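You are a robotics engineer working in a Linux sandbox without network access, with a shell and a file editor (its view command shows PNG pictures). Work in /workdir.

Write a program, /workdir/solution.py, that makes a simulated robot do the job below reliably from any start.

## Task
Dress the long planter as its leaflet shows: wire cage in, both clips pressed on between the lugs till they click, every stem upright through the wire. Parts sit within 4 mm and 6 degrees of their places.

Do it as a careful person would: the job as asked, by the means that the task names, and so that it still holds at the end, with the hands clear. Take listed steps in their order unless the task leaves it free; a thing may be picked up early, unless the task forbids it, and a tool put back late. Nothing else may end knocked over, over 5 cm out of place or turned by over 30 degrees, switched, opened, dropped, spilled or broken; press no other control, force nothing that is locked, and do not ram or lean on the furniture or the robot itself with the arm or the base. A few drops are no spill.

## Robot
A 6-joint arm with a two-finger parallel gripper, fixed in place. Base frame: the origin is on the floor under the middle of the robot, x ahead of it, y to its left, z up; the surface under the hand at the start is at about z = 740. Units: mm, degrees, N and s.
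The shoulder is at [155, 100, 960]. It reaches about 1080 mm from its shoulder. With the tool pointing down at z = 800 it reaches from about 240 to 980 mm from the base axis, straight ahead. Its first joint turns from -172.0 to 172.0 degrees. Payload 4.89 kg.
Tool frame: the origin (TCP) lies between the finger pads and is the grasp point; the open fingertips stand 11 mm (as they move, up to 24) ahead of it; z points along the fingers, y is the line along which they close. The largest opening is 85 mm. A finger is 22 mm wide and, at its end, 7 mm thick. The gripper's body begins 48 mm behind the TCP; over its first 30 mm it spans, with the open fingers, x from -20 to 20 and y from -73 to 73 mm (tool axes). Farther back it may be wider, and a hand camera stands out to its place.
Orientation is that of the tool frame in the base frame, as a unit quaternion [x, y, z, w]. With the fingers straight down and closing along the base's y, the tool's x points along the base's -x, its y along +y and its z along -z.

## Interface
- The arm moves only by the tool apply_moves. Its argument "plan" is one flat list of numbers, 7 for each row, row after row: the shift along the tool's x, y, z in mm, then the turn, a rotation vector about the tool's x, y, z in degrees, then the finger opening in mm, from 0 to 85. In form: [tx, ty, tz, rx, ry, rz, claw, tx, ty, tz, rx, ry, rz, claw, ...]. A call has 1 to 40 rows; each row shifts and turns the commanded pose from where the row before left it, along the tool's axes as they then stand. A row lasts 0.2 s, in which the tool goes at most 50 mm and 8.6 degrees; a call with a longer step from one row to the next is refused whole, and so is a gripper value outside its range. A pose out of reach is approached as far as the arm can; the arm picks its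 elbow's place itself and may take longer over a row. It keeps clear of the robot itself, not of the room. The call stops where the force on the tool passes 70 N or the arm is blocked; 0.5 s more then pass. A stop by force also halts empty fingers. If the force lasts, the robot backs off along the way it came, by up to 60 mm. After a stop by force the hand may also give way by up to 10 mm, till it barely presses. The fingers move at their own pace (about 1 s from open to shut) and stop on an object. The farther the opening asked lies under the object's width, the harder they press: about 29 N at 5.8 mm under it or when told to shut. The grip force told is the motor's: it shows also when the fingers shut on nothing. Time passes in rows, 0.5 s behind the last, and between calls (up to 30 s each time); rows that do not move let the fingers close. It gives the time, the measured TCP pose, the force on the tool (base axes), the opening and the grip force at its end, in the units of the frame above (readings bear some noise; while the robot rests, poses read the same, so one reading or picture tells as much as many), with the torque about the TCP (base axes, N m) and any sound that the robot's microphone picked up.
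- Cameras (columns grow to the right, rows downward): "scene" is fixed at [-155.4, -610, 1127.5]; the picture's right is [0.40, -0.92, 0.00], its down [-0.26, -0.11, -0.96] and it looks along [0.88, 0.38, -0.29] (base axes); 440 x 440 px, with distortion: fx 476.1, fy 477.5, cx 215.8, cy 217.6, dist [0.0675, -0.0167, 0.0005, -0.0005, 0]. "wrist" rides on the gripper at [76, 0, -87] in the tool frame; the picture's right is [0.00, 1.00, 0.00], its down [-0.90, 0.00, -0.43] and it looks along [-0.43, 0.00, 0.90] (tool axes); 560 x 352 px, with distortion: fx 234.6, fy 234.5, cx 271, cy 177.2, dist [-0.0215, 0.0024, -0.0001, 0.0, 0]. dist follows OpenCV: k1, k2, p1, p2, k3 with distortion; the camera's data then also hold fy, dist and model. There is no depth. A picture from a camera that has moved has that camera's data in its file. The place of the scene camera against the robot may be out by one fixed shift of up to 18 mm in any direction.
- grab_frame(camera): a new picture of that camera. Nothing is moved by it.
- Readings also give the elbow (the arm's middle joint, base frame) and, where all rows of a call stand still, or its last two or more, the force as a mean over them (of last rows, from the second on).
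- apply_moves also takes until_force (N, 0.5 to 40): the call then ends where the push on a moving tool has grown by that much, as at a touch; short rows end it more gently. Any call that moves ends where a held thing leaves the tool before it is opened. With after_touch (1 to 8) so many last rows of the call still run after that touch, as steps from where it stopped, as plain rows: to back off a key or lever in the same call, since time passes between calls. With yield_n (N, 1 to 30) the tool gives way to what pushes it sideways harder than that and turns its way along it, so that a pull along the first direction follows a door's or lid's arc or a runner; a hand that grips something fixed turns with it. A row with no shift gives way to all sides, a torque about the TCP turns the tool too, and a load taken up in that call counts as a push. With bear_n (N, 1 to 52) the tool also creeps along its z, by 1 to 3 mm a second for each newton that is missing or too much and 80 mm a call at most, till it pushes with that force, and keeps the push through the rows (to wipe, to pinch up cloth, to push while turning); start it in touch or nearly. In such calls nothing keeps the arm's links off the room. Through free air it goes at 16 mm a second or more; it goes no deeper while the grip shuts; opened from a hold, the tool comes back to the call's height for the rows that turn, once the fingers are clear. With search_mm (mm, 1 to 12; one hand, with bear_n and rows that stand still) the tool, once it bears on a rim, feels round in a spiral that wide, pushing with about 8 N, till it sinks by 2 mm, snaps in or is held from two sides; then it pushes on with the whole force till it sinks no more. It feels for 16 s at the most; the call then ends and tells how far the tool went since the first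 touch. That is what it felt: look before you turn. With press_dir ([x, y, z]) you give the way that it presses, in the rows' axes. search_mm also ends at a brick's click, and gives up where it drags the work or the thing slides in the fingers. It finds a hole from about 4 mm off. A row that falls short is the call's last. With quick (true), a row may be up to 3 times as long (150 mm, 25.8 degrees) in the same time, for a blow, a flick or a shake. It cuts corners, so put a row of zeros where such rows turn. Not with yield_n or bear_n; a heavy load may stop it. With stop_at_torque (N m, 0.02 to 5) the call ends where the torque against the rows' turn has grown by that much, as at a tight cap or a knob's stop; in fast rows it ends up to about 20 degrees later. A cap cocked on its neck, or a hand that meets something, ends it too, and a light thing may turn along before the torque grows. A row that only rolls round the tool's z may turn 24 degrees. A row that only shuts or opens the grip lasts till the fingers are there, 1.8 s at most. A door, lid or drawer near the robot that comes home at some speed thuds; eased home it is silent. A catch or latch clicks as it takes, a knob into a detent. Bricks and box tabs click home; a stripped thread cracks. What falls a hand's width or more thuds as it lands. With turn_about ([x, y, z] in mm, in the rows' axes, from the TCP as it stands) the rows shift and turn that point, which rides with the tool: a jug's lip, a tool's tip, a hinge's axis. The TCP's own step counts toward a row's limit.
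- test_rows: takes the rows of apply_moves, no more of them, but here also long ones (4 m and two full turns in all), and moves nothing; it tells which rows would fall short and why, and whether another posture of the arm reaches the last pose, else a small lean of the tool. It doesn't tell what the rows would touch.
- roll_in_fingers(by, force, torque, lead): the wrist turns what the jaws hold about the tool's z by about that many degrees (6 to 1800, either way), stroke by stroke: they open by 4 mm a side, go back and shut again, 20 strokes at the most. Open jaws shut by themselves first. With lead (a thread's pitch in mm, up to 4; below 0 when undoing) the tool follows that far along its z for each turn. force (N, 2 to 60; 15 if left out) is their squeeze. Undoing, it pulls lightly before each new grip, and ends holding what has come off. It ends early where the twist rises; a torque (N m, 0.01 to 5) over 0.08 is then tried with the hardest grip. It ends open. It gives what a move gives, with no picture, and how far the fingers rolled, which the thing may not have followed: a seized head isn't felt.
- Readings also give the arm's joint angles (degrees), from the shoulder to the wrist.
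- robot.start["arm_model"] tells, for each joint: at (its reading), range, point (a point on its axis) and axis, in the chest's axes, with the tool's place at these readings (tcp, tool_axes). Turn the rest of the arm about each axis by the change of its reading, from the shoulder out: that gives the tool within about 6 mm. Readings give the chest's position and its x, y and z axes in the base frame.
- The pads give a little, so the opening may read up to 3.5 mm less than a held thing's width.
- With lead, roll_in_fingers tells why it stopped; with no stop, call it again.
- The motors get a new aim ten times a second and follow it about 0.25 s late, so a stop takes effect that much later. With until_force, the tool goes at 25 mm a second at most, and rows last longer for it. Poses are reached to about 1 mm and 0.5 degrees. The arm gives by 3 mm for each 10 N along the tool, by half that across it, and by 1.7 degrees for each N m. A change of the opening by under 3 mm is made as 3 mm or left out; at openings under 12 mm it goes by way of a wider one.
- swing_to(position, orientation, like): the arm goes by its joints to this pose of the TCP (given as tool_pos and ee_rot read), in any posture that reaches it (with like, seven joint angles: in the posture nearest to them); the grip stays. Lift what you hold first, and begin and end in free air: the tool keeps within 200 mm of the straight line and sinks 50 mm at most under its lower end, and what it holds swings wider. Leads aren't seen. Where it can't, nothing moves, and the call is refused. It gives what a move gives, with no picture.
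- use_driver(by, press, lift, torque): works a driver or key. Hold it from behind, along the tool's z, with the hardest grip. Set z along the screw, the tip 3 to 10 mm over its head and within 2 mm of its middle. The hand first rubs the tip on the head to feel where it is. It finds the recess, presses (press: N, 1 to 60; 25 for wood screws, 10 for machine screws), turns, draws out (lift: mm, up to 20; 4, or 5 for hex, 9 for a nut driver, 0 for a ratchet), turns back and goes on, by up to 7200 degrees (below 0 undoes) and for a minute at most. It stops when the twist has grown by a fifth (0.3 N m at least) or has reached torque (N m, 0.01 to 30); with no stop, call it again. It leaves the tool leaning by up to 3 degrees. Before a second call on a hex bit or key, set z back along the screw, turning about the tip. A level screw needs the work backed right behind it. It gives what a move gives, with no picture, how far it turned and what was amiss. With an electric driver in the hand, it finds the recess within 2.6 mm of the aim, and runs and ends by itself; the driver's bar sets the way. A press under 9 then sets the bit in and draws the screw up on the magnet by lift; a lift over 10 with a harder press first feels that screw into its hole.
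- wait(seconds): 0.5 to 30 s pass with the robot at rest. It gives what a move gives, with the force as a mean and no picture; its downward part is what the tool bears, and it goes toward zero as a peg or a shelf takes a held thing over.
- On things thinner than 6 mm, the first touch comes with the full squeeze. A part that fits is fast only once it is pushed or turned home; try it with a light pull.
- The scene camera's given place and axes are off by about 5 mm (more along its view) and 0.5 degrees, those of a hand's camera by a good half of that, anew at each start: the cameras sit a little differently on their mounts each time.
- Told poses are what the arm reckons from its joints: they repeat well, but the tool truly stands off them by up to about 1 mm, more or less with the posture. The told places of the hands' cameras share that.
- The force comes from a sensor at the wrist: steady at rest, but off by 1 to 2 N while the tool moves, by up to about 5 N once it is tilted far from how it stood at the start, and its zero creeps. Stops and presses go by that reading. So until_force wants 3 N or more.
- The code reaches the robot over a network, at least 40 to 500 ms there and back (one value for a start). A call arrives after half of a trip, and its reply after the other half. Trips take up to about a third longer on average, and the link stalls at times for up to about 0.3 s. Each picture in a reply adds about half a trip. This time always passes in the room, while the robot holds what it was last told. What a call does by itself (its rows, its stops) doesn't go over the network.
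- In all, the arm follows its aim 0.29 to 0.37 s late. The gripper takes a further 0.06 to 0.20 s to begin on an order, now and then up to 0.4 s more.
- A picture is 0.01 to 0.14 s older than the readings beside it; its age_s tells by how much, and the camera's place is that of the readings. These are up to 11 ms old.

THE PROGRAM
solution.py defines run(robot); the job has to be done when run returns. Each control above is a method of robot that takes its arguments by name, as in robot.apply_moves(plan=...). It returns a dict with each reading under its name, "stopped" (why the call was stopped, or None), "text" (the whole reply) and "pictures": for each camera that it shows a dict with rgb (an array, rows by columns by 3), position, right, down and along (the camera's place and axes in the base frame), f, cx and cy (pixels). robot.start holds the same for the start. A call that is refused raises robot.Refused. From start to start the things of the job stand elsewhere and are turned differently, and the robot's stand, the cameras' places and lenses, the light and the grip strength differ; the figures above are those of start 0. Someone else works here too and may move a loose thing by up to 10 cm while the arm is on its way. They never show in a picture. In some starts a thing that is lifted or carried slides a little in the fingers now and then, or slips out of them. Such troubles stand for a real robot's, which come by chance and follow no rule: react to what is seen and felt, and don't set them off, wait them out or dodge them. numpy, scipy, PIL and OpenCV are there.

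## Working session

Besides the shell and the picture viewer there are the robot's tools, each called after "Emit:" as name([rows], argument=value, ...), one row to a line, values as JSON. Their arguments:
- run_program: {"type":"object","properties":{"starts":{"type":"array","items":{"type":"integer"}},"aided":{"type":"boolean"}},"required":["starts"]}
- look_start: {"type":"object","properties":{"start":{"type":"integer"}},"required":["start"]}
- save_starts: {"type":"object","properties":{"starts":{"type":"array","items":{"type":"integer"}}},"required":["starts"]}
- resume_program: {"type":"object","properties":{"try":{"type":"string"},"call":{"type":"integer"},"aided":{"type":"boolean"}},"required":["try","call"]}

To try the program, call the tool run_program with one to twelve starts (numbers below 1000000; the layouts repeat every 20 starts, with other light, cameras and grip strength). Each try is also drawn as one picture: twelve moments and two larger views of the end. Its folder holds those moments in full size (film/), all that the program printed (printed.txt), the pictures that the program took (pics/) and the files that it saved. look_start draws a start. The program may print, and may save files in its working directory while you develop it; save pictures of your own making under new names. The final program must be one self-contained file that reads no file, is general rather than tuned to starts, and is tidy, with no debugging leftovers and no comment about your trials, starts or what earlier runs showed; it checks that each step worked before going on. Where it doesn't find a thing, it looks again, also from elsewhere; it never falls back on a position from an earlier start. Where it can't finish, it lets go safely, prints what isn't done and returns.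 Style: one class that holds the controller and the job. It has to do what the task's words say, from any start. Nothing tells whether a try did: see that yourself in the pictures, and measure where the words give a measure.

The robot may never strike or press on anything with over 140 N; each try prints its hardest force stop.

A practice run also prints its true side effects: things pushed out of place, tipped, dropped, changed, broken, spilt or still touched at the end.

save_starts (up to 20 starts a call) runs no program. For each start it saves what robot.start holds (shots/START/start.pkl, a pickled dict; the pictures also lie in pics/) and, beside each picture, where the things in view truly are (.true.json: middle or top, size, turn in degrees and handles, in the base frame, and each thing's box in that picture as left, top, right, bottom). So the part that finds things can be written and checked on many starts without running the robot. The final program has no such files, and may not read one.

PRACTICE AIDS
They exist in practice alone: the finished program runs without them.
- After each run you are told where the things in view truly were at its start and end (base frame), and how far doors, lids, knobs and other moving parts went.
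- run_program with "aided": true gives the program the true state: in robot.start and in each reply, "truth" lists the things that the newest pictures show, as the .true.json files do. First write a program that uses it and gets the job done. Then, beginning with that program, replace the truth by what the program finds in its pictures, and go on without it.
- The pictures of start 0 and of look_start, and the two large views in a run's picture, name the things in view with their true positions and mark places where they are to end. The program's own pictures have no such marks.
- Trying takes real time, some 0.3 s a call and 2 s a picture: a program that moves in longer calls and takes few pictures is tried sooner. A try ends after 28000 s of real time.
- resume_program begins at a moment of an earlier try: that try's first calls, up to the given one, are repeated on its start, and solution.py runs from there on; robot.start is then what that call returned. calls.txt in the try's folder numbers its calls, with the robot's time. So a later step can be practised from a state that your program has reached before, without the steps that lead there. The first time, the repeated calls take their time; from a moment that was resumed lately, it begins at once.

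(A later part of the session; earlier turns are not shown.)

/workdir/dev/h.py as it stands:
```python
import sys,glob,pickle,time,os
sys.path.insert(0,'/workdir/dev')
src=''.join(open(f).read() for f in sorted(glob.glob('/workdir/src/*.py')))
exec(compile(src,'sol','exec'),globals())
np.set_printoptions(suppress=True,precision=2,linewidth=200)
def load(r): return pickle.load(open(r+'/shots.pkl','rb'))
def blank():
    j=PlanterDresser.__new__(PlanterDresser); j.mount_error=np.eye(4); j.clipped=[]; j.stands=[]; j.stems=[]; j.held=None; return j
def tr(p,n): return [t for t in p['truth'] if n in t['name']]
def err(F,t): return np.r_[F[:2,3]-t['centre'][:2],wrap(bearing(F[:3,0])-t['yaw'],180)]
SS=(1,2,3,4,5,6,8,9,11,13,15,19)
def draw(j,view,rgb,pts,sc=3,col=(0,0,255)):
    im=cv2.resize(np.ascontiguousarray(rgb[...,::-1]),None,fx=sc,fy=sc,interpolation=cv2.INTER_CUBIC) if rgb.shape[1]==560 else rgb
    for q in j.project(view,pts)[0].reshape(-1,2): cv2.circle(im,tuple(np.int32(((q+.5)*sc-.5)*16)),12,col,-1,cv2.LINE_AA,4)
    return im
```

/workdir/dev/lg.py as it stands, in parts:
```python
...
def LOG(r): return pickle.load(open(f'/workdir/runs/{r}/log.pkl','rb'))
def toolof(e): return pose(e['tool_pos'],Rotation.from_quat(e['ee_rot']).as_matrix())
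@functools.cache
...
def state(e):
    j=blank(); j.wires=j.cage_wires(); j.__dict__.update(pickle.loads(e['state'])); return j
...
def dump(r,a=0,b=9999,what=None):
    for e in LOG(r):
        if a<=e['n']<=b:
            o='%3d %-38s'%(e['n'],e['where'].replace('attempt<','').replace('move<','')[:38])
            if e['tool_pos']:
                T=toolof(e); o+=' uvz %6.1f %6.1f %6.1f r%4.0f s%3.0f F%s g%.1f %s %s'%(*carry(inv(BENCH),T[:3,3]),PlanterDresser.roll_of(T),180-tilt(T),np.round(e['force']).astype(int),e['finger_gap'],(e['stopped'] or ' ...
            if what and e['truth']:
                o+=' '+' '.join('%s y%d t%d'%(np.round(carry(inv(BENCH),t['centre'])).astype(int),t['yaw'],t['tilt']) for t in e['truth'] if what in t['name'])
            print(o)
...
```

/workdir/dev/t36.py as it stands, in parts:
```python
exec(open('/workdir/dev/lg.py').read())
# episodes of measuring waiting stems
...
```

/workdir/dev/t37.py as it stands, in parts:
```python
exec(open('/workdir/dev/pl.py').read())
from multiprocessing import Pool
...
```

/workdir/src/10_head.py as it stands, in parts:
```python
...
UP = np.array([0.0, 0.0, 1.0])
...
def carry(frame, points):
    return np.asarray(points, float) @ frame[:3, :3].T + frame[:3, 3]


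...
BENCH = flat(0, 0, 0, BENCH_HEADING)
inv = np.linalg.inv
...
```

```bash
cd /workdir && for s in 29 35; do echo == $s; grep -v "^find" runs/024_start$s/out.txt | cut -c1-200 | tail -n +8 | head -22; done
```

```text
== 29
d 45 room 23 gauge 1.6 [1. 0.] -0.9 [0.44 0.6 0.66] room 18 0/0 [-0.2  0.7  0.2] [0.30 0.4 0.69] => d 2 [ 0. -0.] 4.0 -87 True
o 45 room 22 gauge 1.7 [1.5 0.2] -0.5 [0.42 0.1 0.63] room 14 120/4 [0.7 0.7 0.2] [0.31 0.5 0.70] => o 2 [-0.8  1.6] 4.7 -102 True
o 45 room 10 gauge 1.6 [1.2 0.8] -0.6 [0.36 0.8 0.62] room 11 0/4 [-1.2 -1.1  0.5] [0.28 0.5 0.67] => o 2 [-1.1 -1.7] 2.8 -68 True
s 45 room 21 gauge 1.4 [1.8 0.5] 5.9 [0.33 0.5 0.64] room 15 90/4 [ 0.6 -0.8  0.3] [0.34 0.4 0.66] => s 2 [-0.2 -0.5] 3.4 -94 True
s 35 room 4 gauge 1.4 [ 1.2 -0.2] -0.5 [0.37 1.0 0.62] room 5 0/0 [-0.9 -0.6  0.3] [0.34 0.2 0.64] => s 2 [-1.5 -1.6] 2.8 -64 True
w 45 room 20 the white stem at -22.5, 39: the arm was stopped: stopped in row 1: the held thing left the tool; the commanded pose is now the measured one
w 45 room 20 gauge 1.7 [0.2 0.8] -0.3 [0.36 0.8 0.57] room 13 0/0 [-0.8  0.2  0.9] [0.27 0.3 0.62] => w 4 [-0.2  2.8] 1.7 85 True
w 45 room 20 gauge 1.7 [0.5 0. ] -0.3 [0.29 0.1 0.47] room 4 240/8 [0.5 1.1 0.9] [0.24 0.2 0.62] => w 2 [ 1.  -1.3] 3.7 -108 True
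w 45 room 23 gauge 1.7 [-1.2 -1.5] -0.4 [0.32 0.7 0.62] room 11 0/4 [-0.2  0.2  0.5] [0.26 0.5 0.65] => w 2 [-0.6  1.5] 2.2 94 True
stems doosswwwrrrr
the white stem at 22.5, -39: no white stem is to be found
stems doosswwwrrrr
the white stem at 22.5, -39: no white stem is to be found
stems doosswwwrrrr
the white stem at 22.5, -39: no white stem is to be found
stems doosswwwrrrr
the white stem at 22.5, -39: no white stem is to be found
r 48 room 31 gauge 1.7 [0.5 0.5] -0.1 [0.30 0.7 0.60] room 4 0/0 [ 0.4 -0.5  0.5] [0.25 0.5 0.69] => r 2 [-0.7  1.3] 2.4 59 True
r 55 room 87 gauge 1.7 [0.2 0.2] -0.3 [0.27 0.7 0.52] room 5 0/0 [-0.1 -0.6  0.5] [0.27 0.5 0.64] => r 2 [0.1 2. ] 2.0 94 True
r 55 room 31 gauge 1.7 [1.  0.5] -0.2 [0.26 0.4 0.49] room 6 240/8 [-0.4  0.   0.7] [0.19 0.5 0.52] => r 2 [-0.5 -1.2] 3.0 -84 True
r 55 room 49 gauge 1.7 [0.2 0.2] -0.3 [0.30 0.2 0.54] room 6 270/8 [0.8 0.1 0.8] [0.19 0.5 0.56] => r 2 [ 1.5 -1.2] 2.3 -90 True
[0.23 0.3 0.58] => d 2 [-0.5 -0.2] 3.8 -81 True
== 35
d 45 room 25 gauge 1.5 [3.2 1.2] -0.4 [0.46 0.4 0.54] room 18 0/0 [-1.4 -0.1  0.1] [0.35 0.3 0.58] => d 2 [-1.1  0.6] 4.3 -85 True
o 45 room 20 gauge 1.5 [2.  1.8] -0.4 [0.44 0.1 0.59] room 10 0/4 [ 0.7 -0.6  0.2] [0.34 0.4 0.61] => o 2 [ 0.6 -2.4] 1.4 -86 True
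o 45 room 10 gauge 1.5 [1.5 1.5] -0.4 [0.48 0.3 0.58] room 7 120/4 [0.3 0.3 0.2] [0.34 0.6 0.66] => o 2 [-0.2 -1.3] 2.3 -67 True
s 45 room 20 gauge 1.3 [1.5 0. ] 0.7 [0.38 0.5 0.62] room 10 0/0 [-0.8 -0.2  6.3] the sprig stem at 90, 0: the arm was stopped: stopped in row 29: the held thing left the tool; the commanded pose is n
s 35 room 3 gauge 1.3 [ 2.2 -0.8] -0.3 [0.40 1.5 0.42] room 6 0/0 [-0.6  0.4  1. ] [0.36 0.6 0.66] => s 2 [ 0.3 -1.2] 2.9 -98 True
stems dooswrwrrrww
the sprig stem at -90, 0: no sprig stem is to be found
stems dooswrwrrrww
the sprig stem at -90, 0: no sprig stem is to be found
stems dooswrwrrrww
the sprig stem at -90, 0: no sprig stem is to be found
stems doosrwwrrrww
the sprig stem at -90, 0: no sprig stem is to be found
w 45 room 19 the white stem at 22.5, 39: the arm was stopped: stopped in row 4: the held thing left the tool; the commanded pose is now the measured one
w 45 room 20 gauge 1.2 [2.8 0.8] 0.8 [0.41 0.4 0.62] room 8 60/8 [0.1 0.1 4.6] gauge 1.2 [5.5 0. ] 3.5 [0.43 1.2 0.57] room 8 60/8 [0.6 0.2 2.1] [0.33 0.6 0.55] => w 4 [-2.6  5.5] 7.6 -51 False
reset True -4 w 45 room 21 gauge 1.2 [2.2 0.2] -0.1 [0.33 0.1 0.50] room 10 240/8 [-0.2  0.8  0.4] [0.32 0.7 0.64] => w 2 [ 1.4 -1.3] 2.8 -101 True
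w 45 room 22 gauge 1.3 [ 1.  -0.8] -0.0 [0.42 0.4 0.63] room 12 90/4 [ 1.3 -0.3  0.2] [0.27 0.2 0.56] => w 2 [2.9 1.2] 4.2 147 True
stems dooswwwrrrr
the white stem at -22.5, -39: no white stem is to be found
stems dooswwwrrrr
the white stem at -22.5, -39: no white stem is to be found
stems dooswwwrrrr
```

```bash
cd /workdir && cat > dev/t39.py <<'EOF'
exec(open('/workdir/dev/lg.py').read())
# every lost-object event with the truth of the held thing round it
def show_ev(r,n,before=3,after=4):
    L=LOG(r); j=None
    for k in range(n-1,0,-1):
        j=state(L[k])
        if j.held: break
    P=toolof([e for e in L[:k+1] if e['tool_pos']][-1])@j.held.hold
    prev=None
    for e in L[n-1-before:n+after]:
        o='%3d %-30s'%(e['n'],e['where'].replace('attempt<','').replace('move<','')[:30])
        if e['tool_pos']: T=toolof(e); o+=' t%.1f uvz %4.0f %4.0f %4.0f F%s g%.1f %s %s'%(e['time_s'],*carry(inv(BENCH),T[:3,3]),np.round(e['force']).astype(int),e['finger_gap'],(e['stopped'] or '')[:32],''.join(e['heard']))
        for t in e['truth'] or []:
            c=carry(inv(BENCH),t['centre'])
            if t['tilt']>9 or (e['tool_pos'] and np.linalg.norm(np.array(t['centre'])-T[:3,3])<60 and 'cage' not in t['name'] and 'planter' not in t['name']): o+=' | %s %s t%d'%(t['name'].split()[1],np.round(c).astype(int),t['tilt'])
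        print(o)
if sys.argv[0].endswith('t39.py'):
  for r in sys.argv[1:]:
    for e in LOG(r):
        if 'held' in (e['stopped'] or ''): print('==',r); show_ev(r,e['n'])
EOF
python3 dev/t39.py 024_start37 024_start29 024_start35 | cut -c1-250
```

```text
== 024_start37
 85 snap<pick_up<take_clip<set_cli
 86 feel<pick_up<take_clip<set_cli t197.5 uvz  467  -12  783 F[ 0 -1  1] g45.8  
 87 grip<pick_up<take_clip<set_cli t199.1 uvz  467  -12  783 F[ 0 -1  1] g28.0  
 88 ferry<set_clip<<lambda><persis t201.4 uvz  467  149  806 F[ 0 -1  1] g0.0 stopped in row 9: the held thing 
 89 grip<let_go<put_down<persist<d t202.8 uvz  467  149  806 F[ 0 -1  0] g14.7  
 90 let_go<put_down<persist<dress  t204.0 uvz  458  148  829 F[ 0 -1  1] g14.7  
 91 let_go<put_down<persist<dress  t205.2 uvz  458  148  884 F[0 0 0] g14.7  
 92 travel<look<find<locate_plante t208.6 uvz  740  240  989 F[0 0 0] g14.7  
== 024_start29
215 grip<take_stem<plant<persist<d t577.3 uvz  700  449  860 F[0 0 0] g5.3   | white [697 433 819] t2
216 take_stem<plant<persist<dress  t579.6 uvz  701  445  950 F[0 0 0] g5.3   | white [699 429 909] t3
217 travel<gauge_stem<set_stem<pla t585.3 uvz  456  218  876 F[-1 -1  0] g5.3   | white [480 214 804] t32
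218 feel<gauge_stem<set_stem<plant t586.1 uvz  456  218  872 F[-1 -1  0] g0.0 stopped in row 1: the held thing  | white [437 246 746] t81
219 grip<let_go<put_down<persist<d t587.7 uvz  456  218  872 F[-1 -1  0] g14.8   | white [438 245 746] t81
220 let_go<put_down<persist<dress  t589.0 uvz  438  218  890 F[-2 -1  0] g14.8   | white [438 245 746] t81
221 let_go<put_down<persist<dress  t590.4 uvz  438  218  945 F[-1 -1  0] g14.8   | white [438 245 746] t81
222 travel<measure_stem<next_stem< t596.1 uvz  575  493  990 F[ 0 -1  0] g14.8   | white [438 245 746] t81
== 024_start35
173 snap<set_stem<plant<persist<dr
174 feel<lower_stem<set_stem<plant t431.0 uvz  673  127  886 F[3 0 1] g4.8 stopped in row 32: the force on   | green [655 141 845] t3 | clip [665 123 831] t0
175 lower_stem<set_stem<plant<pers t434.5 uvz  677  127  969 F[2 0 0] g4.8   | green [658 141 929] t2
176 travel<gauge_stem<set_stem<pla t440.9 uvz  461  229  923 F[-3  1 -1] g0.0 stopped in row 29: the held thin heard: thud | green [571 197 842] t102
177 grip<let_go<put_down<persist<d t442.3 uvz  461  229  923 F[-3  1 -1] g14.8   | green [569 202 827] t91
178 let_go<put_down<persist<dress  t443.4 uvz  443  229  940 F[-1  0 -2] g14.8   | green [569 202 827] t91
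179 let_go<put_down<persist<dress  t444.5 uvz  442  229  995 F[-2  1 -1] g14.8   | green [569 202 827] t91
180 travel<measure_stem<next_stem< t448.2 uvz  633  -60  990 F[-2  0  0] g14.8   | green [569 202 827] t91
== 024_start35
355 grip<take_stem<plant<persist<d t870.4 uvz  726  444  861 F[ 1  1 -3] g5.2   | green [569 202 827] t91 | white [724 427 819] t3
356 take_stem<plant<persist<dress  t872.5 uvz  727  442  950 F[ 1  0 -3] g4.8   | green [569 202 827] t91 | white [727 423 898] t5
357 travel<gauge_stem<set_stem<pla t877.9 uvz  460  229  876 F[-2  0 -1] g4.8   | green [569 202 827] t91 | white [479 229 821] t6
358 feel<gauge_stem<set_stem<plant t879.3 uvz  461  228  862 F[-2  0 -1] g0.0 stopped in row 4: the held thing  | green [564 180 801] t54 | white [497 237 758] t86
359 grip<let_go<put_down<persist<d t880.6 uvz  461  228  862 F[-2  0 -1] g14.8   | green [564 179 801] t54 | white [489 232 750] t84
360 let_go<put_down<persist<dress  t881.7 uvz  444  228  880 F[-2  1 -1] g14.8   | green [564 179 801] t54 | white [489 232 750] t84
361 let_go<put_down<persist<dress  t882.9 uvz  444  227  935 F[-2  0 -2] g14.8   | green [564 179 801] t54 | white [489 232 750] t84
362 travel<measure_stem<next_stem< t887.5 uvz  602  356  990 F[-2  0  1] g14.8   | green [564 179 801] t54 | white [489 232 750] t84
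```

```bash
cd /workdir && cat > dev/t40.py <<'EOF'
exec(open('/workdir/dev/pl.py').read())
# movement of held things in the fingers, from the truth
for r in sorted(x.split('/')[-1] for p in sys.argv[1:] for x in glob.glob(f'/workdir/runs/{p}*')):
    L=LOG(r); prev=None; out=[]; lifts=0
    for i,e in enumerate(L):
        if not e['tool_pos']: continue
        T=toolof(e)
        if e['where'].startswith(('grip<take_stem','grip<pick_up')) and e['finger_gap']<60 and state(e).opening==0:
            c=[t for t in e['truth'] or [] if 'planter' not in t['name'] and ('cage' in t['name'])==(e['finger_gap']>40) and ('clip' in t['name'])==(20<e['finger_gap']<40)]
            prev=None; lifts+=1
            if c:
                t=min(c,key=lambda t:np.linalg.norm((t['centre']-carry(T,UP*20))[:2])); 
                if np.linalg.norm((t['centre']-carry(T,UP*20))[:2])<20: prev=(t['name'],carry(inv(T),t['centre']),t['tilt'])
            continue
        if prev and state(e).opening==0 and e['finger_gap']>2:
            c=[t for t in e['truth'] or [] if t['name']==prev[0]]
            if c:
                t=min(c,key=lambda t:np.linalg.norm(t['centre']-carry(T,prev[1]))); d=t['centre']-carry(T,prev[1])
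                if np.linalg.norm(d)>60: continue
                if np.linalg.norm(d)>3: out.append('%d#%d %s %s dz%.0f side%.0f(tool %s) t%d>%d'%(e['n'],lifts,prev[0].split()[1],e['where'].replace('attempt<','').replace('move<','').split('<')[0][:6]+'/'+e['where'].replace('attempt<','').replace('move<','').split('<')[1][:5],d[2],np.hypot(*d[:2]),np.round(d@T[:3,:3]).astype(int),prev[2],t['tilt']))
                prev=(prev[0],carry(inv(T),t['centre']),t['tilt'])
        elif prev and 'held' in (e['stopped'] or ''): out.append('%d#%d %s LOST'%(e['n'],lifts,prev[0].split()[1])); prev=None
        else: prev=None
    if out: print(r,lifts,'lifts:',' ; '.join(out[:12]))
EOF
python3 dev/t40.py 020 022 024; python3 dev/lg.py s "024_start37:95,97" 1.4 2
```

```text
020_start15 47 lifts: 3436#40 orange travel/set_s dz9 side15(tool [-11  -1  14]) t0>36 ; 3446#40 orange travel/put_d dz14 side10(tool [ 10   0 -14]) t31>68 ; 3447#40 orange feel/put_d dz7 side2(tool [ 2  0 -7]) t68>77
020_start4 46 lifts: 628#21 pink travel/set_s dz5 side11(tool [-6  0 10]) t1>29 ; 630#21 pink feel/set_s dz4 side6(tool [-5 -1  5]) t29>40 ; 639#21 pink travel/put_d dz17 side12(tool [ 11   0 -17]) t33>68 ; 640#21 pink feel/put_d dz11 side3(tool [  2   1 -11]) t68>83 ; 1184#26 white LOST ; 1456#28 red LOST ; 1656#30 red take_s/plant dz-4 side2(tool [ 2 -1  3]) t2>4 ; 2200#34 green travel/set_s dz-4 side2(tool [2 1 4]) t0>1
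020_start8 39 lifts: 337#11 green travel/gauge dz-4 side1(tool [2 0 3]) t3>1 ; 342#11 green travel/set_s dz-5 side5(tool [1 0 7]) t1>3 ; 415#13 white travel/gauge dz-4 side1(tool [2 0 3]) t3>0 ; 494#15 white travel/set_s dz-8 side2(tool [7 1 4]) t0>6 ; 569#17 white travel/gauge dz-3 side1(tool [2 1 2]) t7>1 ; 1397#21 red LOST ; 1416#22 red travel/set_s dz8 side8(tool [ -2   0 -11]) t1>19 ; 1425#22 red travel/set_s dz5 side5(tool [-2  0 -7]) t19>29 ; 1461#23 red travel/set_s dz19 side4(tool [-14   0 -14]) t1>17 ; 1465#23 red travel/gauge dz-5 side1(tool [3 0 3]) t17>22 ; 2644#25 orange take_s/plant dz-15 side1(tool [12  0 10]) t8>5 ; 2720#26 orange feel/set_s dz2 side4(tool [ 3 -1 -3]) t19>25
022_start23 14 lifts: 64#2 clip LOST ; 191#8 green travel/gauge dz-4 side0(tool [3 0 3]) t3>1 ; 578#12 white feel/lower dz3 side8(tool [ 6 -1 -6]) t12>33 ; 609#13 white feel/lower dz4 side8(tool [ 5  0 -7]) t12>34
022_start25 3 lifts: 58#2 clip LOST
022_start26 16 lifts: 25#1 cage travel/set_c dz-3 side3(tool [-2  3  3]) t0>3 ; 542#16 red travel/set_s dz10 side10(tool [-14   0   5]) t1>26 ; 551#16 red LOST
022_start29 3 lifts: 58#2 clip LOST
024_start23 18 lifts: 205#8 green travel/set_s dz-4 side0(tool [2 0 3]) t0>0
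024_start25 19 lifts: 94#4 pink take_s/plant dz-20 side1(tool [14  0 14]) t3>3
024_start26 17 lifts: 179#7 green travel/gauge dz-5 side1(tool [3 1 4]) t3>1 ; 256#10 white travel/set_s dz-4 side0(tool [3 0 2]) t0>8
024_start29 16 lifts: 168#7 green take_s/plant dz-9 side1(tool [ 6 -1  6]) t3>4 ; 217#9 white travel/gauge dz-31 side8(tool [17 -3 27]) t3>32 ; 218#9 white LOST
024_start34 19 lifts: 25#1 cage ferry/set_c dz0 side4(tool [-1  4  0]) t0>5 ; 118#5 orange take_s/plant dz-11 side2(tool [6 0 9]) t3>3 ; 278#12 white LOST ; 347#14 white travel/set_s dz-5 side0(tool [4 0 3]) t1>8
024_start35 16 lifts: 172#7 green travel/set_s dz-6 side4(tool [2 0 8]) t0>2 ; 176#7 green LOST ; 356#9 white take_s/plant dz-10 side2(tool [6 0 9]) t3>5 ; 357#9 white travel/gauge dz-3 side1(tool [3 0 2]) t5>6 ; 358#9 white LOST ; 376#10 white travel/set_s dz-4 side1(tool [3 0 3]) t1>7 ; 677#15 red feel/put_d dz3 side1(tool [ 1 -1 -3]) t81>88
```

View /workdir/v/a.png

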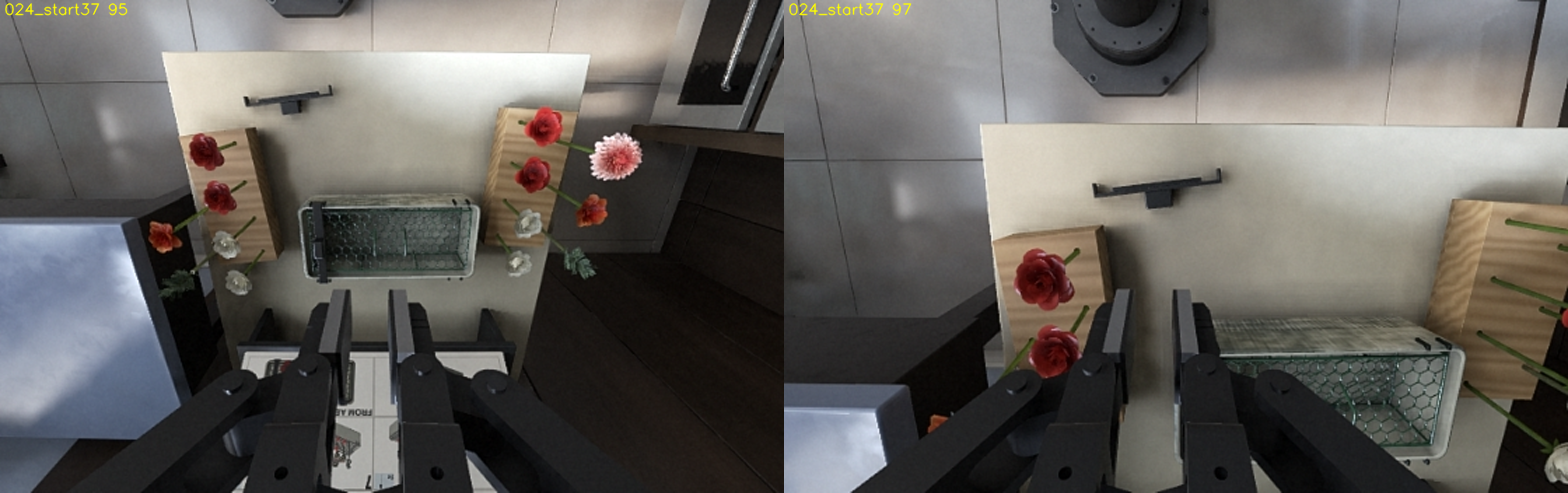

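```bash
cd /workdir && python3 dev/lg.py d 024_start25 92 112 dahlia | cut -c1-175; python3 dev/lg.py d 024_start34 274 280 | cut -c1-170;  grep -v "^find" runs/024_start34/out.txt | cut -c1-210 | grep -E "False|reset|:|gauge[^g]*gauge"
```

```text
 92 feel<take_stem<plant<persist<dress     uvz  550.3  457.6  883.4 r  -1 s 43 F[ 1 -1  0] g14.8   [566 458 845] y-134 t3
 93 grip<take_stem<plant<persist<dress     uvz  550.2  457.7  883.5 r  -1 s 43 F[ 1 -1  0] g5.2   [566 458 845] y-134 t3
 94 take_stem<plant<persist<dress          uvz  554.1  454.7  975.1 r  -1 s 43 F[ 1 -1 -1] g5.2   [569 456 917] y-137 t3
 95 travel<gauge_stem<set_stem<plant<persi uvz  468.6  221.5  898.8 r  -1 s 45 F[ 1 -1  0] g5.2   [486 221 841] y-137 t1
 96 feel<gauge_stem<set_stem<plant<persist uvz  468.7  221.1  897.0 r  -1 s 45 F[ 2 -1  0] g5.2 stopped in row 3: the force on the tool changed by as much a  [485 221 839] y-1
 97 gauge_stem<set_stem<plant<persist<dres uvz  468.7  221.1  906.9 r  -1 s 45 F[ 1 -1 -1] g5.2   [485 221 849] y-137 t1
 98 snap<gauge_stem<set_stem<plant<persist [485 221 849] y-137 t1
 99 travel<set_stem<plant<persist<dress    uvz  634.1  218.8  992.9 r  -1 s 46 F[ 1 -1  0] g5.2   [652 218 936] y-136 t1
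100 snap<set_stem<plant<persist<dress      [652 218 936] y-136 t1
101 feel<lower_stem<set_stem<plant<persist uvz  629.0  217.2  906.8 r  -0 s 48 F[ 1 -1  0] g5.2   [648 217 850] y-136 t2
102 feel<lower_stem<set_stem<plant<persist uvz  628.9  217.4  902.7 r  -1 s 48 F[ 1 -1  0] g5.2   [648 217 846] y-137 t2
103 grip<lower_stem<set_stem<plant<persist uvz  628.9  217.4  902.7 r  -1 s 47 F[ 1 -1  0] g14.8   [647 216 846] y-133 t2
104 lower_stem<set_stem<plant<persist<dres uvz  577.6  218.7 1010.2 r  -1 s 47 F[ 2 -1  0] g14.8   [642 229 838] y-100 t45
105 travel<measure_stem<stands_well<plant< uvz  568.2  261.3  990.8 r -30 s 32 F[ 0 -1  0] g14.8   [642 229 838] y-100 t45
106 snap<measure_stem<stands_well<plant<pe [642 229 838] y-100 t45
107 travel<measure_stem<stands_well<plant< uvz  601.0  138.8  990.5 r  60 s 32 F[2 0 0] g14.8   [642 229 838] y-100 t45
108 snap<measure_stem<stands_well<plant<pe [642 229 838] y-100 t45
109 travel<measure_stem<stands_well<plant< uvz  669.3  130.0  990.2 r 105 s 32 F[1 1 0] g14.8   [642 229 838] y-100 t45
110 snap<measure_stem<stands_well<plant<pe [642 229 838] y-100 t45
111 travel<measure_stem<stands_well<plant< uvz  558.8  193.9  990.6 r  15 s 32 F[ 1 -1  0] g14.8   [642 229 838] y-100 t45
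112 snap<measure_stem<stands_well<plant<pe [642 229 838] y-100 t45
274 travel<take_stem<plant<persist<dress   uvz  667.7  477.9  972.7 r -87 s 43 F[0 2 1] g14.8  
275 feel<take_stem<plant<persist<dress     uvz  670.4  458.6  891.8 r -89 s 43 F[0 2 1] g14.8  
276 feel<take_stem<plant<persist<dress     uvz  669.8  429.8  860.7 r -89 s 43 F[0 2 1] g14.8  
277 grip<take_stem<plant<persist<dress     uvz  669.7  429.9  860.7 r -89 s 43 F[0 2 1] g5.2  
278 take_stem<plant<persist<dress          uvz  672.8  426.7  950.5 r -89 s 43 F[0 2 0] g0.0 stopped in row 6: the held thing left the tool; the commande 
279 grip<let_go<put_down<persist<dress     uvz  673.0  426.6  950.5 r -89 s 43 F[ 0  2 -1] g14.8  
280 let_go<put_down<persist<dress          uvz  673.3  443.4  968.5 r -89 s 43 F[0 2 0] g14.8  
w 45 room 21 gauge 1.3 [-0.8 -0.5] -0.3 [0.23 0.1 0.42] room 3 240/8 [ 1.1 -0.9  0.2] [0.21 0.4 0.58] => w 4 [-0.1 -3.8] 1.1 -106 False
reset True 2 w 45 room 2 [0.  0.2 0. ] [0.22 0.1 0.56] => w 2 [-1.1 -0.8] 3.1 -103 True
w 45 room 15 the white stem at 22.5, 39: the arm was stopped: stopped in row 6: the held thing left the tool; the commanded pose is now the measured one
w 45 room 21 the white stem at 22.5, 39: something is in the way of the stem
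the white stem at 22.5, 39: the fingers missed the stem
w 45 room 21 gauge 1.3 [ 0.5 -0.8] -0.1 [0.25 0.3 0.54] room 4 300/8 [-0.1  0.5  4.3] gauge 1.3 [0.2 0. ] 2.9 [0.25 0.7 0.57] room 4 300/8 [-0.   0.   0.1] [0.18 0.6 0.56] => w 3 [-0.1 -0.2] 3.1 -118 True
r 55 room 42 gauge 1.5 [ 0.2 -1. ] -0.2 [0.23 1.0 0.43] room 6 0/0 [0.4 0.6 0.1] [0.17 0.6 0.60] => r 4 [1.  4.8] 0.6 174 False
reset True 6 r 55 room 6 [ 0.  -0.   0.5] [0.18 0.6 0.61] => r 2 [-0.4  1.8] 2.0 78 True
```

```bash
cd /workdir && wc -l src/*.py && cat src/10_head.py src/20_arm.py
```

```text
  213 src/10_head.py
  187 src/20_arm.py
  119 src/30_camera.py
  100 src/40_parts.py
  220 src/50_stems.py
  110 src/60_plan.py
  174 src/70_fit.py
  178 src/80_plant.py
   63 src/90_run.py
 1364 total
"""Dresses the long planter: wire cage in, two rim clips on, thirteen stems through the wire.

Lengths are in mm and angles in degrees. A pose is a 4 x 4 matrix in the base frame. The frames of
the planter, the cage and the clips have x along the part; a stem's frame has its origin at the
foot and z along the shaft.
"""
import functools
import itertools
from types import SimpleNamespace

import cv2
import numpy as np
from scipy import ndimage, optimize
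from scipy.spatial.transform import Rotation

UP = np.array([0.0, 0.0, 1.0])

# The fixed furniture, in the bench frame, whose x points away from the robot.
BENCH_HEADING = -45.0
BENCH_X, BENCH_Y, BENCH_Z = (420.0, 850.0), (-92.0, 530.0), 740.0
EASEL_LIP, EASEL_Y, EASEL_SLOPE = (847.0, 861.0), (0.0, 435.0), 59.0
SIDE_TABLE_CORNER = (622.0, -107.0, 900.0)
SAFE_Z, CARRY_LIFT, CARRY_ROOM = 965.0, 22.0, 14.0

# The arm and the hand.
CAMERA_AT, CAMERA_TILT = (76.0, 0.0, -87.5), 25.47
SHOULDER, ARM_STRETCH, ROLL_RANGE = (60.0, 0.0, 960.0), (170.0, 808.0), 166.0
WRIST_BEHIND, WRIST_LINK, WRIST_ASIDE = 242.0, 100.0, 134.0

# The parts.
PLANTER_HALF, PLANTER_RIM, PLANTER_FLOOR, PLANTER_CORNER = (132.7, 58.3), 85.7, 5.5, 16.0
PLANTER_WALL, LUGS_X, LUGS_Y = 3.3, (95.3, 115.2), 62.5
CAGE_HALF, CAGE_DECKS, CAGE_POSTS = (121.7, 49.1), (10.0, 73.0), (45.0, 121.7)
CAGE_PITCH, CAGE_ROW, CELL_PLAY = 15.0, 13.0, 5.2
HANDLE_X, HANDLE_TOP = 22.5, 98.7
CLIP_HALF, CLIP_BAR, CLIP_BLOCK = (65.5, 7.0), 16.0, 33.0
CLIP_X, CLIP_SEAT = 105.2, 74.5
CAGE_GRIP, CAGE_WIDTH, CLIP_GRIP, CLIP_WIDTH = 102.0, 47.6, 24.5, 28.0

# A stem's head is given by its radius at some heights over the foot.
HEADS = {
    "dahlia": ((170, 8), (171, 22), (176, 25.5), (186, 23), (195, 16), (200, 5)),
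    "orange": ((156, 4), (159, 12), (164, 20.5), (167, 20), (176, 10)),
    "sprig": ((140, 5), (143, 14), (150, 18), (175, 16), (190, 10), (200, 3)),
    "white": ((128, 5), (131, 14), (137, 20.5), (143, 18), (147, 10)),
    "red": ((110, 4), (114, 11), (123, 20.5), (131, 18), (136, 10)),
}
STEM_RADIUS, STEM_WIDTH, STAND_FLOOR, STAND_TOP, STAND_MARGIN = 2.5, 5, 5.0, 46.0, 19.0

# Ways to hold a stem by its shaft: the tool's slant against the shaft, and the grip's height over the foot.
GRASPS = {
    "dahlia": ((45, 130), (55, 138), (35, 120), (65, 144)),
    "orange": ((45, 126), (55, 130), (35, 114), (65, 138)),
    "sprig": ((45, 124), (35, 119), (55, 128)),
    "white": ((45, 106), (55, 113), (65, 116)),
    "red": ((55, 100), (48, 98.5)),
}
FOOT_BLUR = 1.5
GRIP_ACROSS, GRIP_DEPTH, PARTED, BACK_OFF = -6.0, 5.0, 15, 50.0
RETREAT = ((0, 0), (0.3, 0), (0.6, 0), (1, 0), (1, 30), (1, 60))

# A stem cannot balance on its foot, so it is set down leaning a little towards a corner of its cell.
REST_FOOT, REST_LEAN = 1.2, 1.5
MOST_OFF, MOST_TILT = 4.0, 6.0

# How long the robot goes on trying, in seconds.
PATIENCE = 2700

# The leaflet's stems in its order: the kind and the cells. The planter's y points away from the robot.
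LEAFLET = [
    ("dahlia", [(0.0, 0.0)]),
    ("orange", [(45.0, 0.0), (-45.0, 0.0)]),
    ("sprig", [(90.0, 0.0), (-90.0, 0.0)]),
    ("white", [(22.5, 39.0), (22.5, -39.0), (-22.5, 39.0), (-22.5, -39.0)]),
    ("red", [(67.5, 39.0), (-67.5, 39.0), (67.5, -39.0), (-67.5, -39.0)]),
]

# Layers of a picture that bring out one kind of thing, from the logarithms of red, green and blue.
LAYERS = {
    "grey": lambda r, g, b: (r + g + b) / 3,
    "warm": lambda r, g, b: 1.5 * r - 0.8 * b,
    "red": lambda r, g, b: r,
    "wire": lambda r, g, b: g - r,
    "yellow": lambda r, g, b: g - b,
    "shaft": lambda r, g, b: np.maximum(g - 0.6 * r - 0.4 * b - 1.2 * np.maximum(b - r, 0), 0),
}

# How a part's outline stands out from afar, given a layer's values inside, on and outside it; the
# least ratings of that, and of the part's match from close by.
OUTLINES = {
    "cage": SimpleNamespace(layer="wire", half=CAGE_HALF, top=CAGE_DECKS[1] + 1, rough=0.4, sure=0.16,
                            contrast=lambda inner, on, outer: np.tanh((on - outer) / 0.1)),
    "planter": SimpleNamespace(layer="grey", half=PLANTER_HALF, top=PLANTER_RIM + 1, rough=0.5, sure=0.5,
                               contrast=lambda inner, on, outer: np.tanh((on - inner) / 0.3) + np.tanh((on - outer) / 0.3)),
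    "clip": SimpleNamespace(layer="warm", half=CLIP_HALF, top=CLIP_BAR, rough=0.45, sure=0.48,
                            contrast=lambda inner, on, outer: np.tanh((outer - inner) / 0.6)),
}


def unit(v):
    return v / np.linalg.norm(v, axis=-1, keepdims=True)


def turn(rotvec):
    return Rotation.from_rotvec(np.asarray(rotvec, float), degrees=True).as_matrix()


def pose(at=(0, 0, 0), axes=np.eye(3)):
    out = np.eye(4)
    out[:3, :3], out[:3, 3] = axes, at
    return out


def flat(x, y, z, yaw=0.0):
    return pose((x, y, z), turn(UP * yaw))


def nudge(step):
    """The pose for a shift and a rotation vector, given as six numbers."""
    return pose(step[:3], turn(step[3:]))


def carry(frame, points):
    return np.asarray(points, float) @ frame[:3, :3].T + frame[:3, 3]


def heading(angle):
    return np.array([np.cos(np.radians(angle)), np.sin(np.radians(angle)), 0.0])


def bearing(v):
    return np.degrees(np.arctan2(v[1], v[0]))


def wrap(angle, period=360.0):
    return (angle + period / 2) % period - period / 2


def along_lines(lines, spacing):
    """Points and tangents spread over line segments."""
    points, tangents = [], []
    for a, b in np.asarray(lines, float):
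        count = max(1, round(np.linalg.norm(b - a) / spacing))
        points += [a + (b - a) * (i + 0.5) / count for i in range(count)]
        tangents += [unit(b - a)] * count
    return np.array(points), np.array(tangents)


def rectangle(half, z, corner=0.0):
    """The sides of a level rectangle, counterclockwise, without its corners."""
    (a, b), c = half, corner
    return [((-a + c, -b, z), (a - c, -b, z)), ((a, -b + c, z), (a, b - c, z)),
            ((a - c, b, z), (-a + c, b, z)), ((-a, b - c, z), (-a, -b + c, z))]


def rotation_vector(axes):
    return Rotation.from_matrix(axes).as_rotvec(degrees=True)


def tilt(frame):
    return np.degrees(np.arccos(np.clip(frame[2, 2], -1, 1)))


def standing(foot, axis, facing):
    """A stem's pose from its foot and its axis, with x towards the bearing `facing`."""
    y = unit(np.cross(axis, heading(facing)))
    return pose(foot, np.column_stack([np.cross(y, unit(axis)), y, unit(axis)]))


def pointing_down(at, yaw, pitch=0.0):
    """The tool with its camera behind it as it faces `yaw`, the fingers swung forward by `pitch`."""
    return pose(at, turn(UP * yaw) @ turn((0, 180 - pitch, 0)))


def facing_away(frame):
    """Of a part's two like poses, the one whose y points away from the robot."""
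    return frame if frame[:3, 1] @ heading(BENCH_HEADING) > 0 else frame @ flat(0, 0, 0, 180)


def distance(a, b):
    return np.linalg.norm((a - b)[:3, 3])


def nearest_cell(point):
    """The middle of the mesh's cell round a point, in the cage's frame."""
    rows = np.floor(point[1] / CAGE_ROW) + np.array([0, 1])
    cells = [((np.round(point[0] / CAGE_PITCH - row % 2 / 2) + row % 2 / 2) * CAGE_PITCH, row * CAGE_ROW) for row in rows]
    return min(cells, key=lambda cell: np.linalg.norm(point[:2] - cell))


def widest(kind):
    """The height and the radius of a head where it is widest."""
    return max(HEADS[kind], key=lambda ring: ring[1])


def shifted(frame, by):
    return pose(by) @ frame


def outside(a, b):
    """The signed distance from a right-angled corner, given those from its two faces."""
    return np.hypot(np.maximum(a, 0), np.maximum(b, 0)) + np.minimum(np.maximum(a, b), 0)


AROUND = unit(np.array([way for way in itertools.product((-1, 0, 1), repeat=3) if any(way)]))
MOUNT = pose(CAMERA_AT, turn((0, -CAMERA_TILT, 0)) @ turn(UP * 90))
BENCH = flat(0, 0, 0, BENCH_HEADING)
inv = np.linalg.inv


class PlanterDresser:
    """Holds the arm's controller, the camera work and the steps of the job."""

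    def __init__(self, robot):
        self.robot = robot
        self.clicks = self.reaches = 0
        self.absorb(robot.start)
        self.aim, self.opening = self.tool, 85.0
        self.held = None
        self.mount_error = np.eye(4)
        self.wires = self.cage_wires()
        self.planter = self.cage = self.spare = None
        self.clipped, self.stems, self.stands = [], [], []

    # ------------------------------------------------------------------ the arm

    def absorb(self, reply):
        self.reply = reply
        self.tool = pose(reply["tool_pos"], Rotation.from_quat(reply["ee_rot"]).as_matrix())
        self.gap = reply["finger_gap"]
        self.clicks += "snap" in reply["text"]

    def attempt(self, goals, pace, **options):
        """Leads the tool through the poses, `pace` mm a row. Tells why it was stopped, or None."""
        path = [self.aim]
        for goal in goals:
            start = path[-1]
            shift, swing = (goal - start)[:3, 3], rotation_vector(start[:3, :3].T @ goal[:3, :3])
            count = int(max(np.linalg.norm(shift) / pace, np.linalg.norm(swing) / min(8, pace / 2.5))) + 1
            path += [pose(start[:3, 3] + shift * part, start[:3, :3] @ turn(swing * part))
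                     for part in np.arange(1, count + 1) / count]
        steps = [inv(a) @ b for a, b in zip(path, path[1:])]
        rows = [[*step[:3, 3], *rotation_vector(step[:3, :3]), self.opening] for step in steps]
        for first in range(0, len(rows), 40):
            self.absorb(self.robot.apply_moves(plan=np.ravel(rows[first:first + 40]).tolist(), **options))
            if self.reply["stopped"]:
                self.aim = self.tool
                return self.reply["stopped"]
            if distance(self.tool, path[min(first + 40, len(rows))]) > 8:
                self.aim = self.tool
                raise RuntimeError("the arm fell short of a pose")
        # Rows count from the arm's own aim, which is not told. The pose reached scatters round it.
        miss = inv(path[-1]) @ self.tool
        miss = np.r_[miss[:3, 3], rotation_vector(miss[:3, :3])]
        self.aim = path[-1] @ nudge(0.35 * miss) if np.linalg.norm(miss) < 3 else self.tool
        return None

    def move(self, *goals, pace=45.0):
        stopped = self.attempt(goals, pace)
        if stopped:
            raise RuntimeError(f"the arm was stopped: {stopped}")

    def feel(self, goals, pace, force):
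        """Moves till the push has grown by `force`. Tells whether something was met."""
        stopped = self.attempt(goals, pace, until_force=force)
        if stopped and "held" in stopped:
            raise RuntimeError(f"the arm was stopped: {stopped}")
        return bool(stopped)

    def grip(self, opening):
        self.opening = float(opening)
        self.absorb(self.robot.apply_moves(plan=[0.0] * 6 + [self.opening]))
        if opening > 0:
            self.held = None

    @staticmethod
    def roll_of(tool):
        """How far the hand is turned about the vertical from facing the bench."""
        return wrap(bearing(np.cross(tool[:3, 1], UP)) - BENCH_HEADING)

    def pulled_in(self, tool, pivot, axis):
        """The pose, turned about a line by no more than it takes to bring it within reach, or None."""
        for angle in sorted(np.arange(-40, 41, 2), key=abs):
            turned = pose(pivot, turn(unit(axis) * angle)) @ pose(-pivot) @ tool
            if self.in_reach(turned):
                return turned
        return None

    def raised(self, tool):
        """The pose, lifted as far as needed for the hand and its load to pass over all that stands."""
        load = [carry(self.held.hold, self.held.underside)] if self.held else []
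        points = carry(tool, np.vstack([self.hand_points(round(self.gap)), *load]))
        lowest = points[points[:, 2].argmin()]
        lift = UP * max(0.0, SAFE_Z - lowest[2])
        tool, lowest = shifted(tool, lift), lowest + lift
        wrist = self.wrist(tool)[0][0]
        leaning = self.pulled_in(tool, lowest, np.cross(wrist - lowest, SHOULDER - wrist))
        return tool if leaning is None else leaning

    def between(self, start, end, shift, angle):
        """Poses on the line between two, at most this far apart, with the wrist turning the way that its range allows."""
        rolls = self.roll_of(start), self.roll_of(end)
        first, last = turn(-UP * rolls[0]) @ start[:3, :3], turn(-UP * rolls[1]) @ end[:3, :3]
        swing = rotation_vector(first.T @ last)
        count = int(max(np.ptp(rolls) / angle, np.linalg.norm(swing) / angle, distance(start, end) / shift)) + 1
        return [pose(start[:3, 3] + part * (end - start)[:3, 3], turn(UP * np.interp(part, (0, 1), rolls)) @ first @ turn(swing * part))
                for part in np.arange(count + 1) / count]

    def travel(self, goal):
        """Goes up, across and down to a pose."""
        self.move(*map(self.raised, self.between(self.raised(self.tool), self.raised(goal), 130, 21)), goal)

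    def ferry(self, *goals):
        """Carries the held part by way of the poses, no higher than it has to be, so that it cannot fall far."""
        points = np.vstack([self.hand_points(round(self.gap)), carry(self.held.hold, self.held.underside)])
        blocks, start = self.obstacles(), shifted(self.tool, UP * CARRY_LIFT)
        room = min(CARRY_ROOM, max(self.clearance(start, points, blocks) - 2, 2))
        path = [tool for ends in zip((start, *goals), goals) for tool in self.between(*ends, 24, 7.5)[:-1]]
        lifts = [next((lift for lift in range(0, 250, 10) if self.clearance(shifted(tool, UP * lift), points, blocks) > room), 250)
                 for tool in path]
        lifts = ndimage.maximum_filter1d(lifts, 3)
        self.move(*[shifted(tool, UP * lift) for tool, lift in zip(path, lifts)], goals[-1], pace=25)

    # ------------------------------------------------------------------ room for the hand

    @staticmethod
    def fingertip(gap):
        return np.interp(gap, (0, 36, 48, 85), (24, 21.5, 20.5, 11))

    @functools.cache
    def hand_points(self, gap):
        """Points on the fingers, the gripper, the camera and the wrist, in the tool frame."""
        tip, pad = self.fingertip(gap), gap / 2
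        out, back = np.interp(gap, (0, 37, 85), (62, 67, 69)), np.interp(gap, (0, 37, 85), (-64, -73, -87))
        finger = [(tip, -11, 11, pad, pad + 7), (tip - 12, -11, 11, pad, pad + 10), (tip - 36, -11, 11, pad, pad + 12),
                  (tip - 45, -14, 14, pad, pad + 30), (back + 4, -14, 14, 30, out), (back - 6, -14, 14, 30, out)]
        link = [(tip - 40, -20, 20, pad, pad + 14), (-78, -20, 20, 0, 22)]
        body = [(-78, -32, 32, 0, 40), (-100, -37, 37, 0, 38), (-200, -40, 40, 0, 40), (-300, -45, 45, 0, 45)]
        camera = [(-84, 37, 96, 0, 14), (-116, 37, 96, 0, 14)]
        plug = [(-80, -54, -31, 0, 20), (-125, -54, -31, 0, 20)]
        points = []
        for sections, spacing in ((finger, 6), (link, 12), (body, 24), (camera, 16), (plug, 15)):
            sections = np.array(sections, float)
            for z in np.linspace(sections[0, 0], sections[-1, 0], round(np.ptp(sections[:, 0]) / spacing) + 1):
                x0, x1, y0, y1 = (np.interp(-z, -sections[:, 0], column) for column in sections.T[1:])
                points += [(x, side * y, z) for x in np.linspace(x0, x1, 4) for y in np.linspace(y0, y1, 3) for side in (1, -1)]
        return np.array(points)

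    @staticmethod
    def wrist(tool):
        """The middles of the two wrist joints before the last, how far the arm stretches and the last joint's angle."""
        out = carry(tool, -WRIST_BEHIND * UP) - SHOULDER
        aside = heading(bearing(out) + np.degrees(np.arccos(min(WRIST_ASIDE / np.hypot(*out[:2]), 1))))
        link = unit(np.cross(aside, tool[:3, 2]))
        second = out + WRIST_LINK * link
        first = second - WRIST_ASIDE * aside
        return np.array([first, second]) + SHOULDER, np.linalg.norm(first), bearing(link @ tool[:3, :3])

    def in_reach(self, tool):
        """Whether the arm can get there, with its last joint turned the short way from facing the bench."""
        _, stretch, joint = self.wrist(tool)
        return ARM_STRETCH[0] < stretch < ARM_STRETCH[1] and abs(joint) < ROLL_RANGE and abs(joint - self.roll_of(tool)) < 90

    def obstacles(self, without=None):
        """Upright blocks round all that stands on the bench, as rows of: top's middle, yaw, half sizes, rounding."""
        blocks = list(self.stands)
        for stem in self.stems:
            if stem is not without:
                firm = 0.7 if stem.kind == "sprig" else 1.0
                blocks += [(*carry(stem.pose, UP * height), 0, 0, 0, firm * radius)
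                           for height, radius in HEADS[stem.kind] if height >= widest(stem.kind)[0]]
        parts = [(0, 0, PLANTER_FLOOR + CAGE_DECKS[1] + 1, *CAGE_HALF)]
        for side in (1, -1):
            parts += [(0, side * PLANTER_HALF[1], PLANTER_RIM, PLANTER_HALF[0], 2),
                      (side * PLANTER_HALF[0], 0, PLANTER_RIM, 2, PLANTER_HALF[1]),
                      (side * HANDLE_X, 0, PLANTER_FLOOR + HANDLE_TOP + 1, 1.5, 13),
                      (side * CLIP_X, 0, CLIP_SEAT + CLIP_BAR, *CLIP_HALF[::-1]),
                      (side * CLIP_X, 0, CLIP_SEAT + CLIP_BLOCK, 7, 14)]
        yaw = np.radians(bearing(self.planter[:3, 0]))
        # Brushing the planter harms less than brushing a stem, so its parts are taken a little smaller.
        return np.array(blocks + [(*carry(self.planter, part[:3]) - 3 * UP, yaw, *part[3:], 0) for part in parts])

    def clearance(self, tool, points, blocks):
        """The least distance from the wrist and from points in the tool frame to the blocks and the furniture."""
        points = np.vstack([carry(tool, points)] + [joint + 60 * AROUND for joint in self.wrist(tool)[0]])
        x, y, z = carry(inv(BENCH), points).T
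        slope = np.radians(EASEL_SLOPE)
        easel = np.max([EASEL_LIP[0] - x, EASEL_Y[0] - y, y - EASEL_Y[1],
                        (z - EASEL_LIP[1]) * np.cos(slope) - (x - EASEL_LIP[0]) * np.sin(slope)], 0)
        side_table = np.max([SIDE_TABLE_CORNER[0] - x, y - SIDE_TABLE_CORNER[1], z - SIDE_TABLE_CORNER[2]], 0)
        least = min(easel.min() - 2, side_table.min() - 8, z.min() - BENCH_Z)
        for *top, yaw, long, short, rounding in blocks:
            reach = long + short + rounding + 20
            near = points[(z < top[2] + 20) & (np.abs(points[:, 0] - top[0]) < reach)] - top
            if len(near):
                along = np.abs(near[:, 0] * np.cos(yaw) + near[:, 1] * np.sin(yaw)) - long
                across = np.abs(near[:, 1] * np.cos(yaw) - near[:, 0] * np.sin(yaw)) - short
                least = min(least, outside(outside(along, across) - rounding, near[:, 2]).min())
        return least
```

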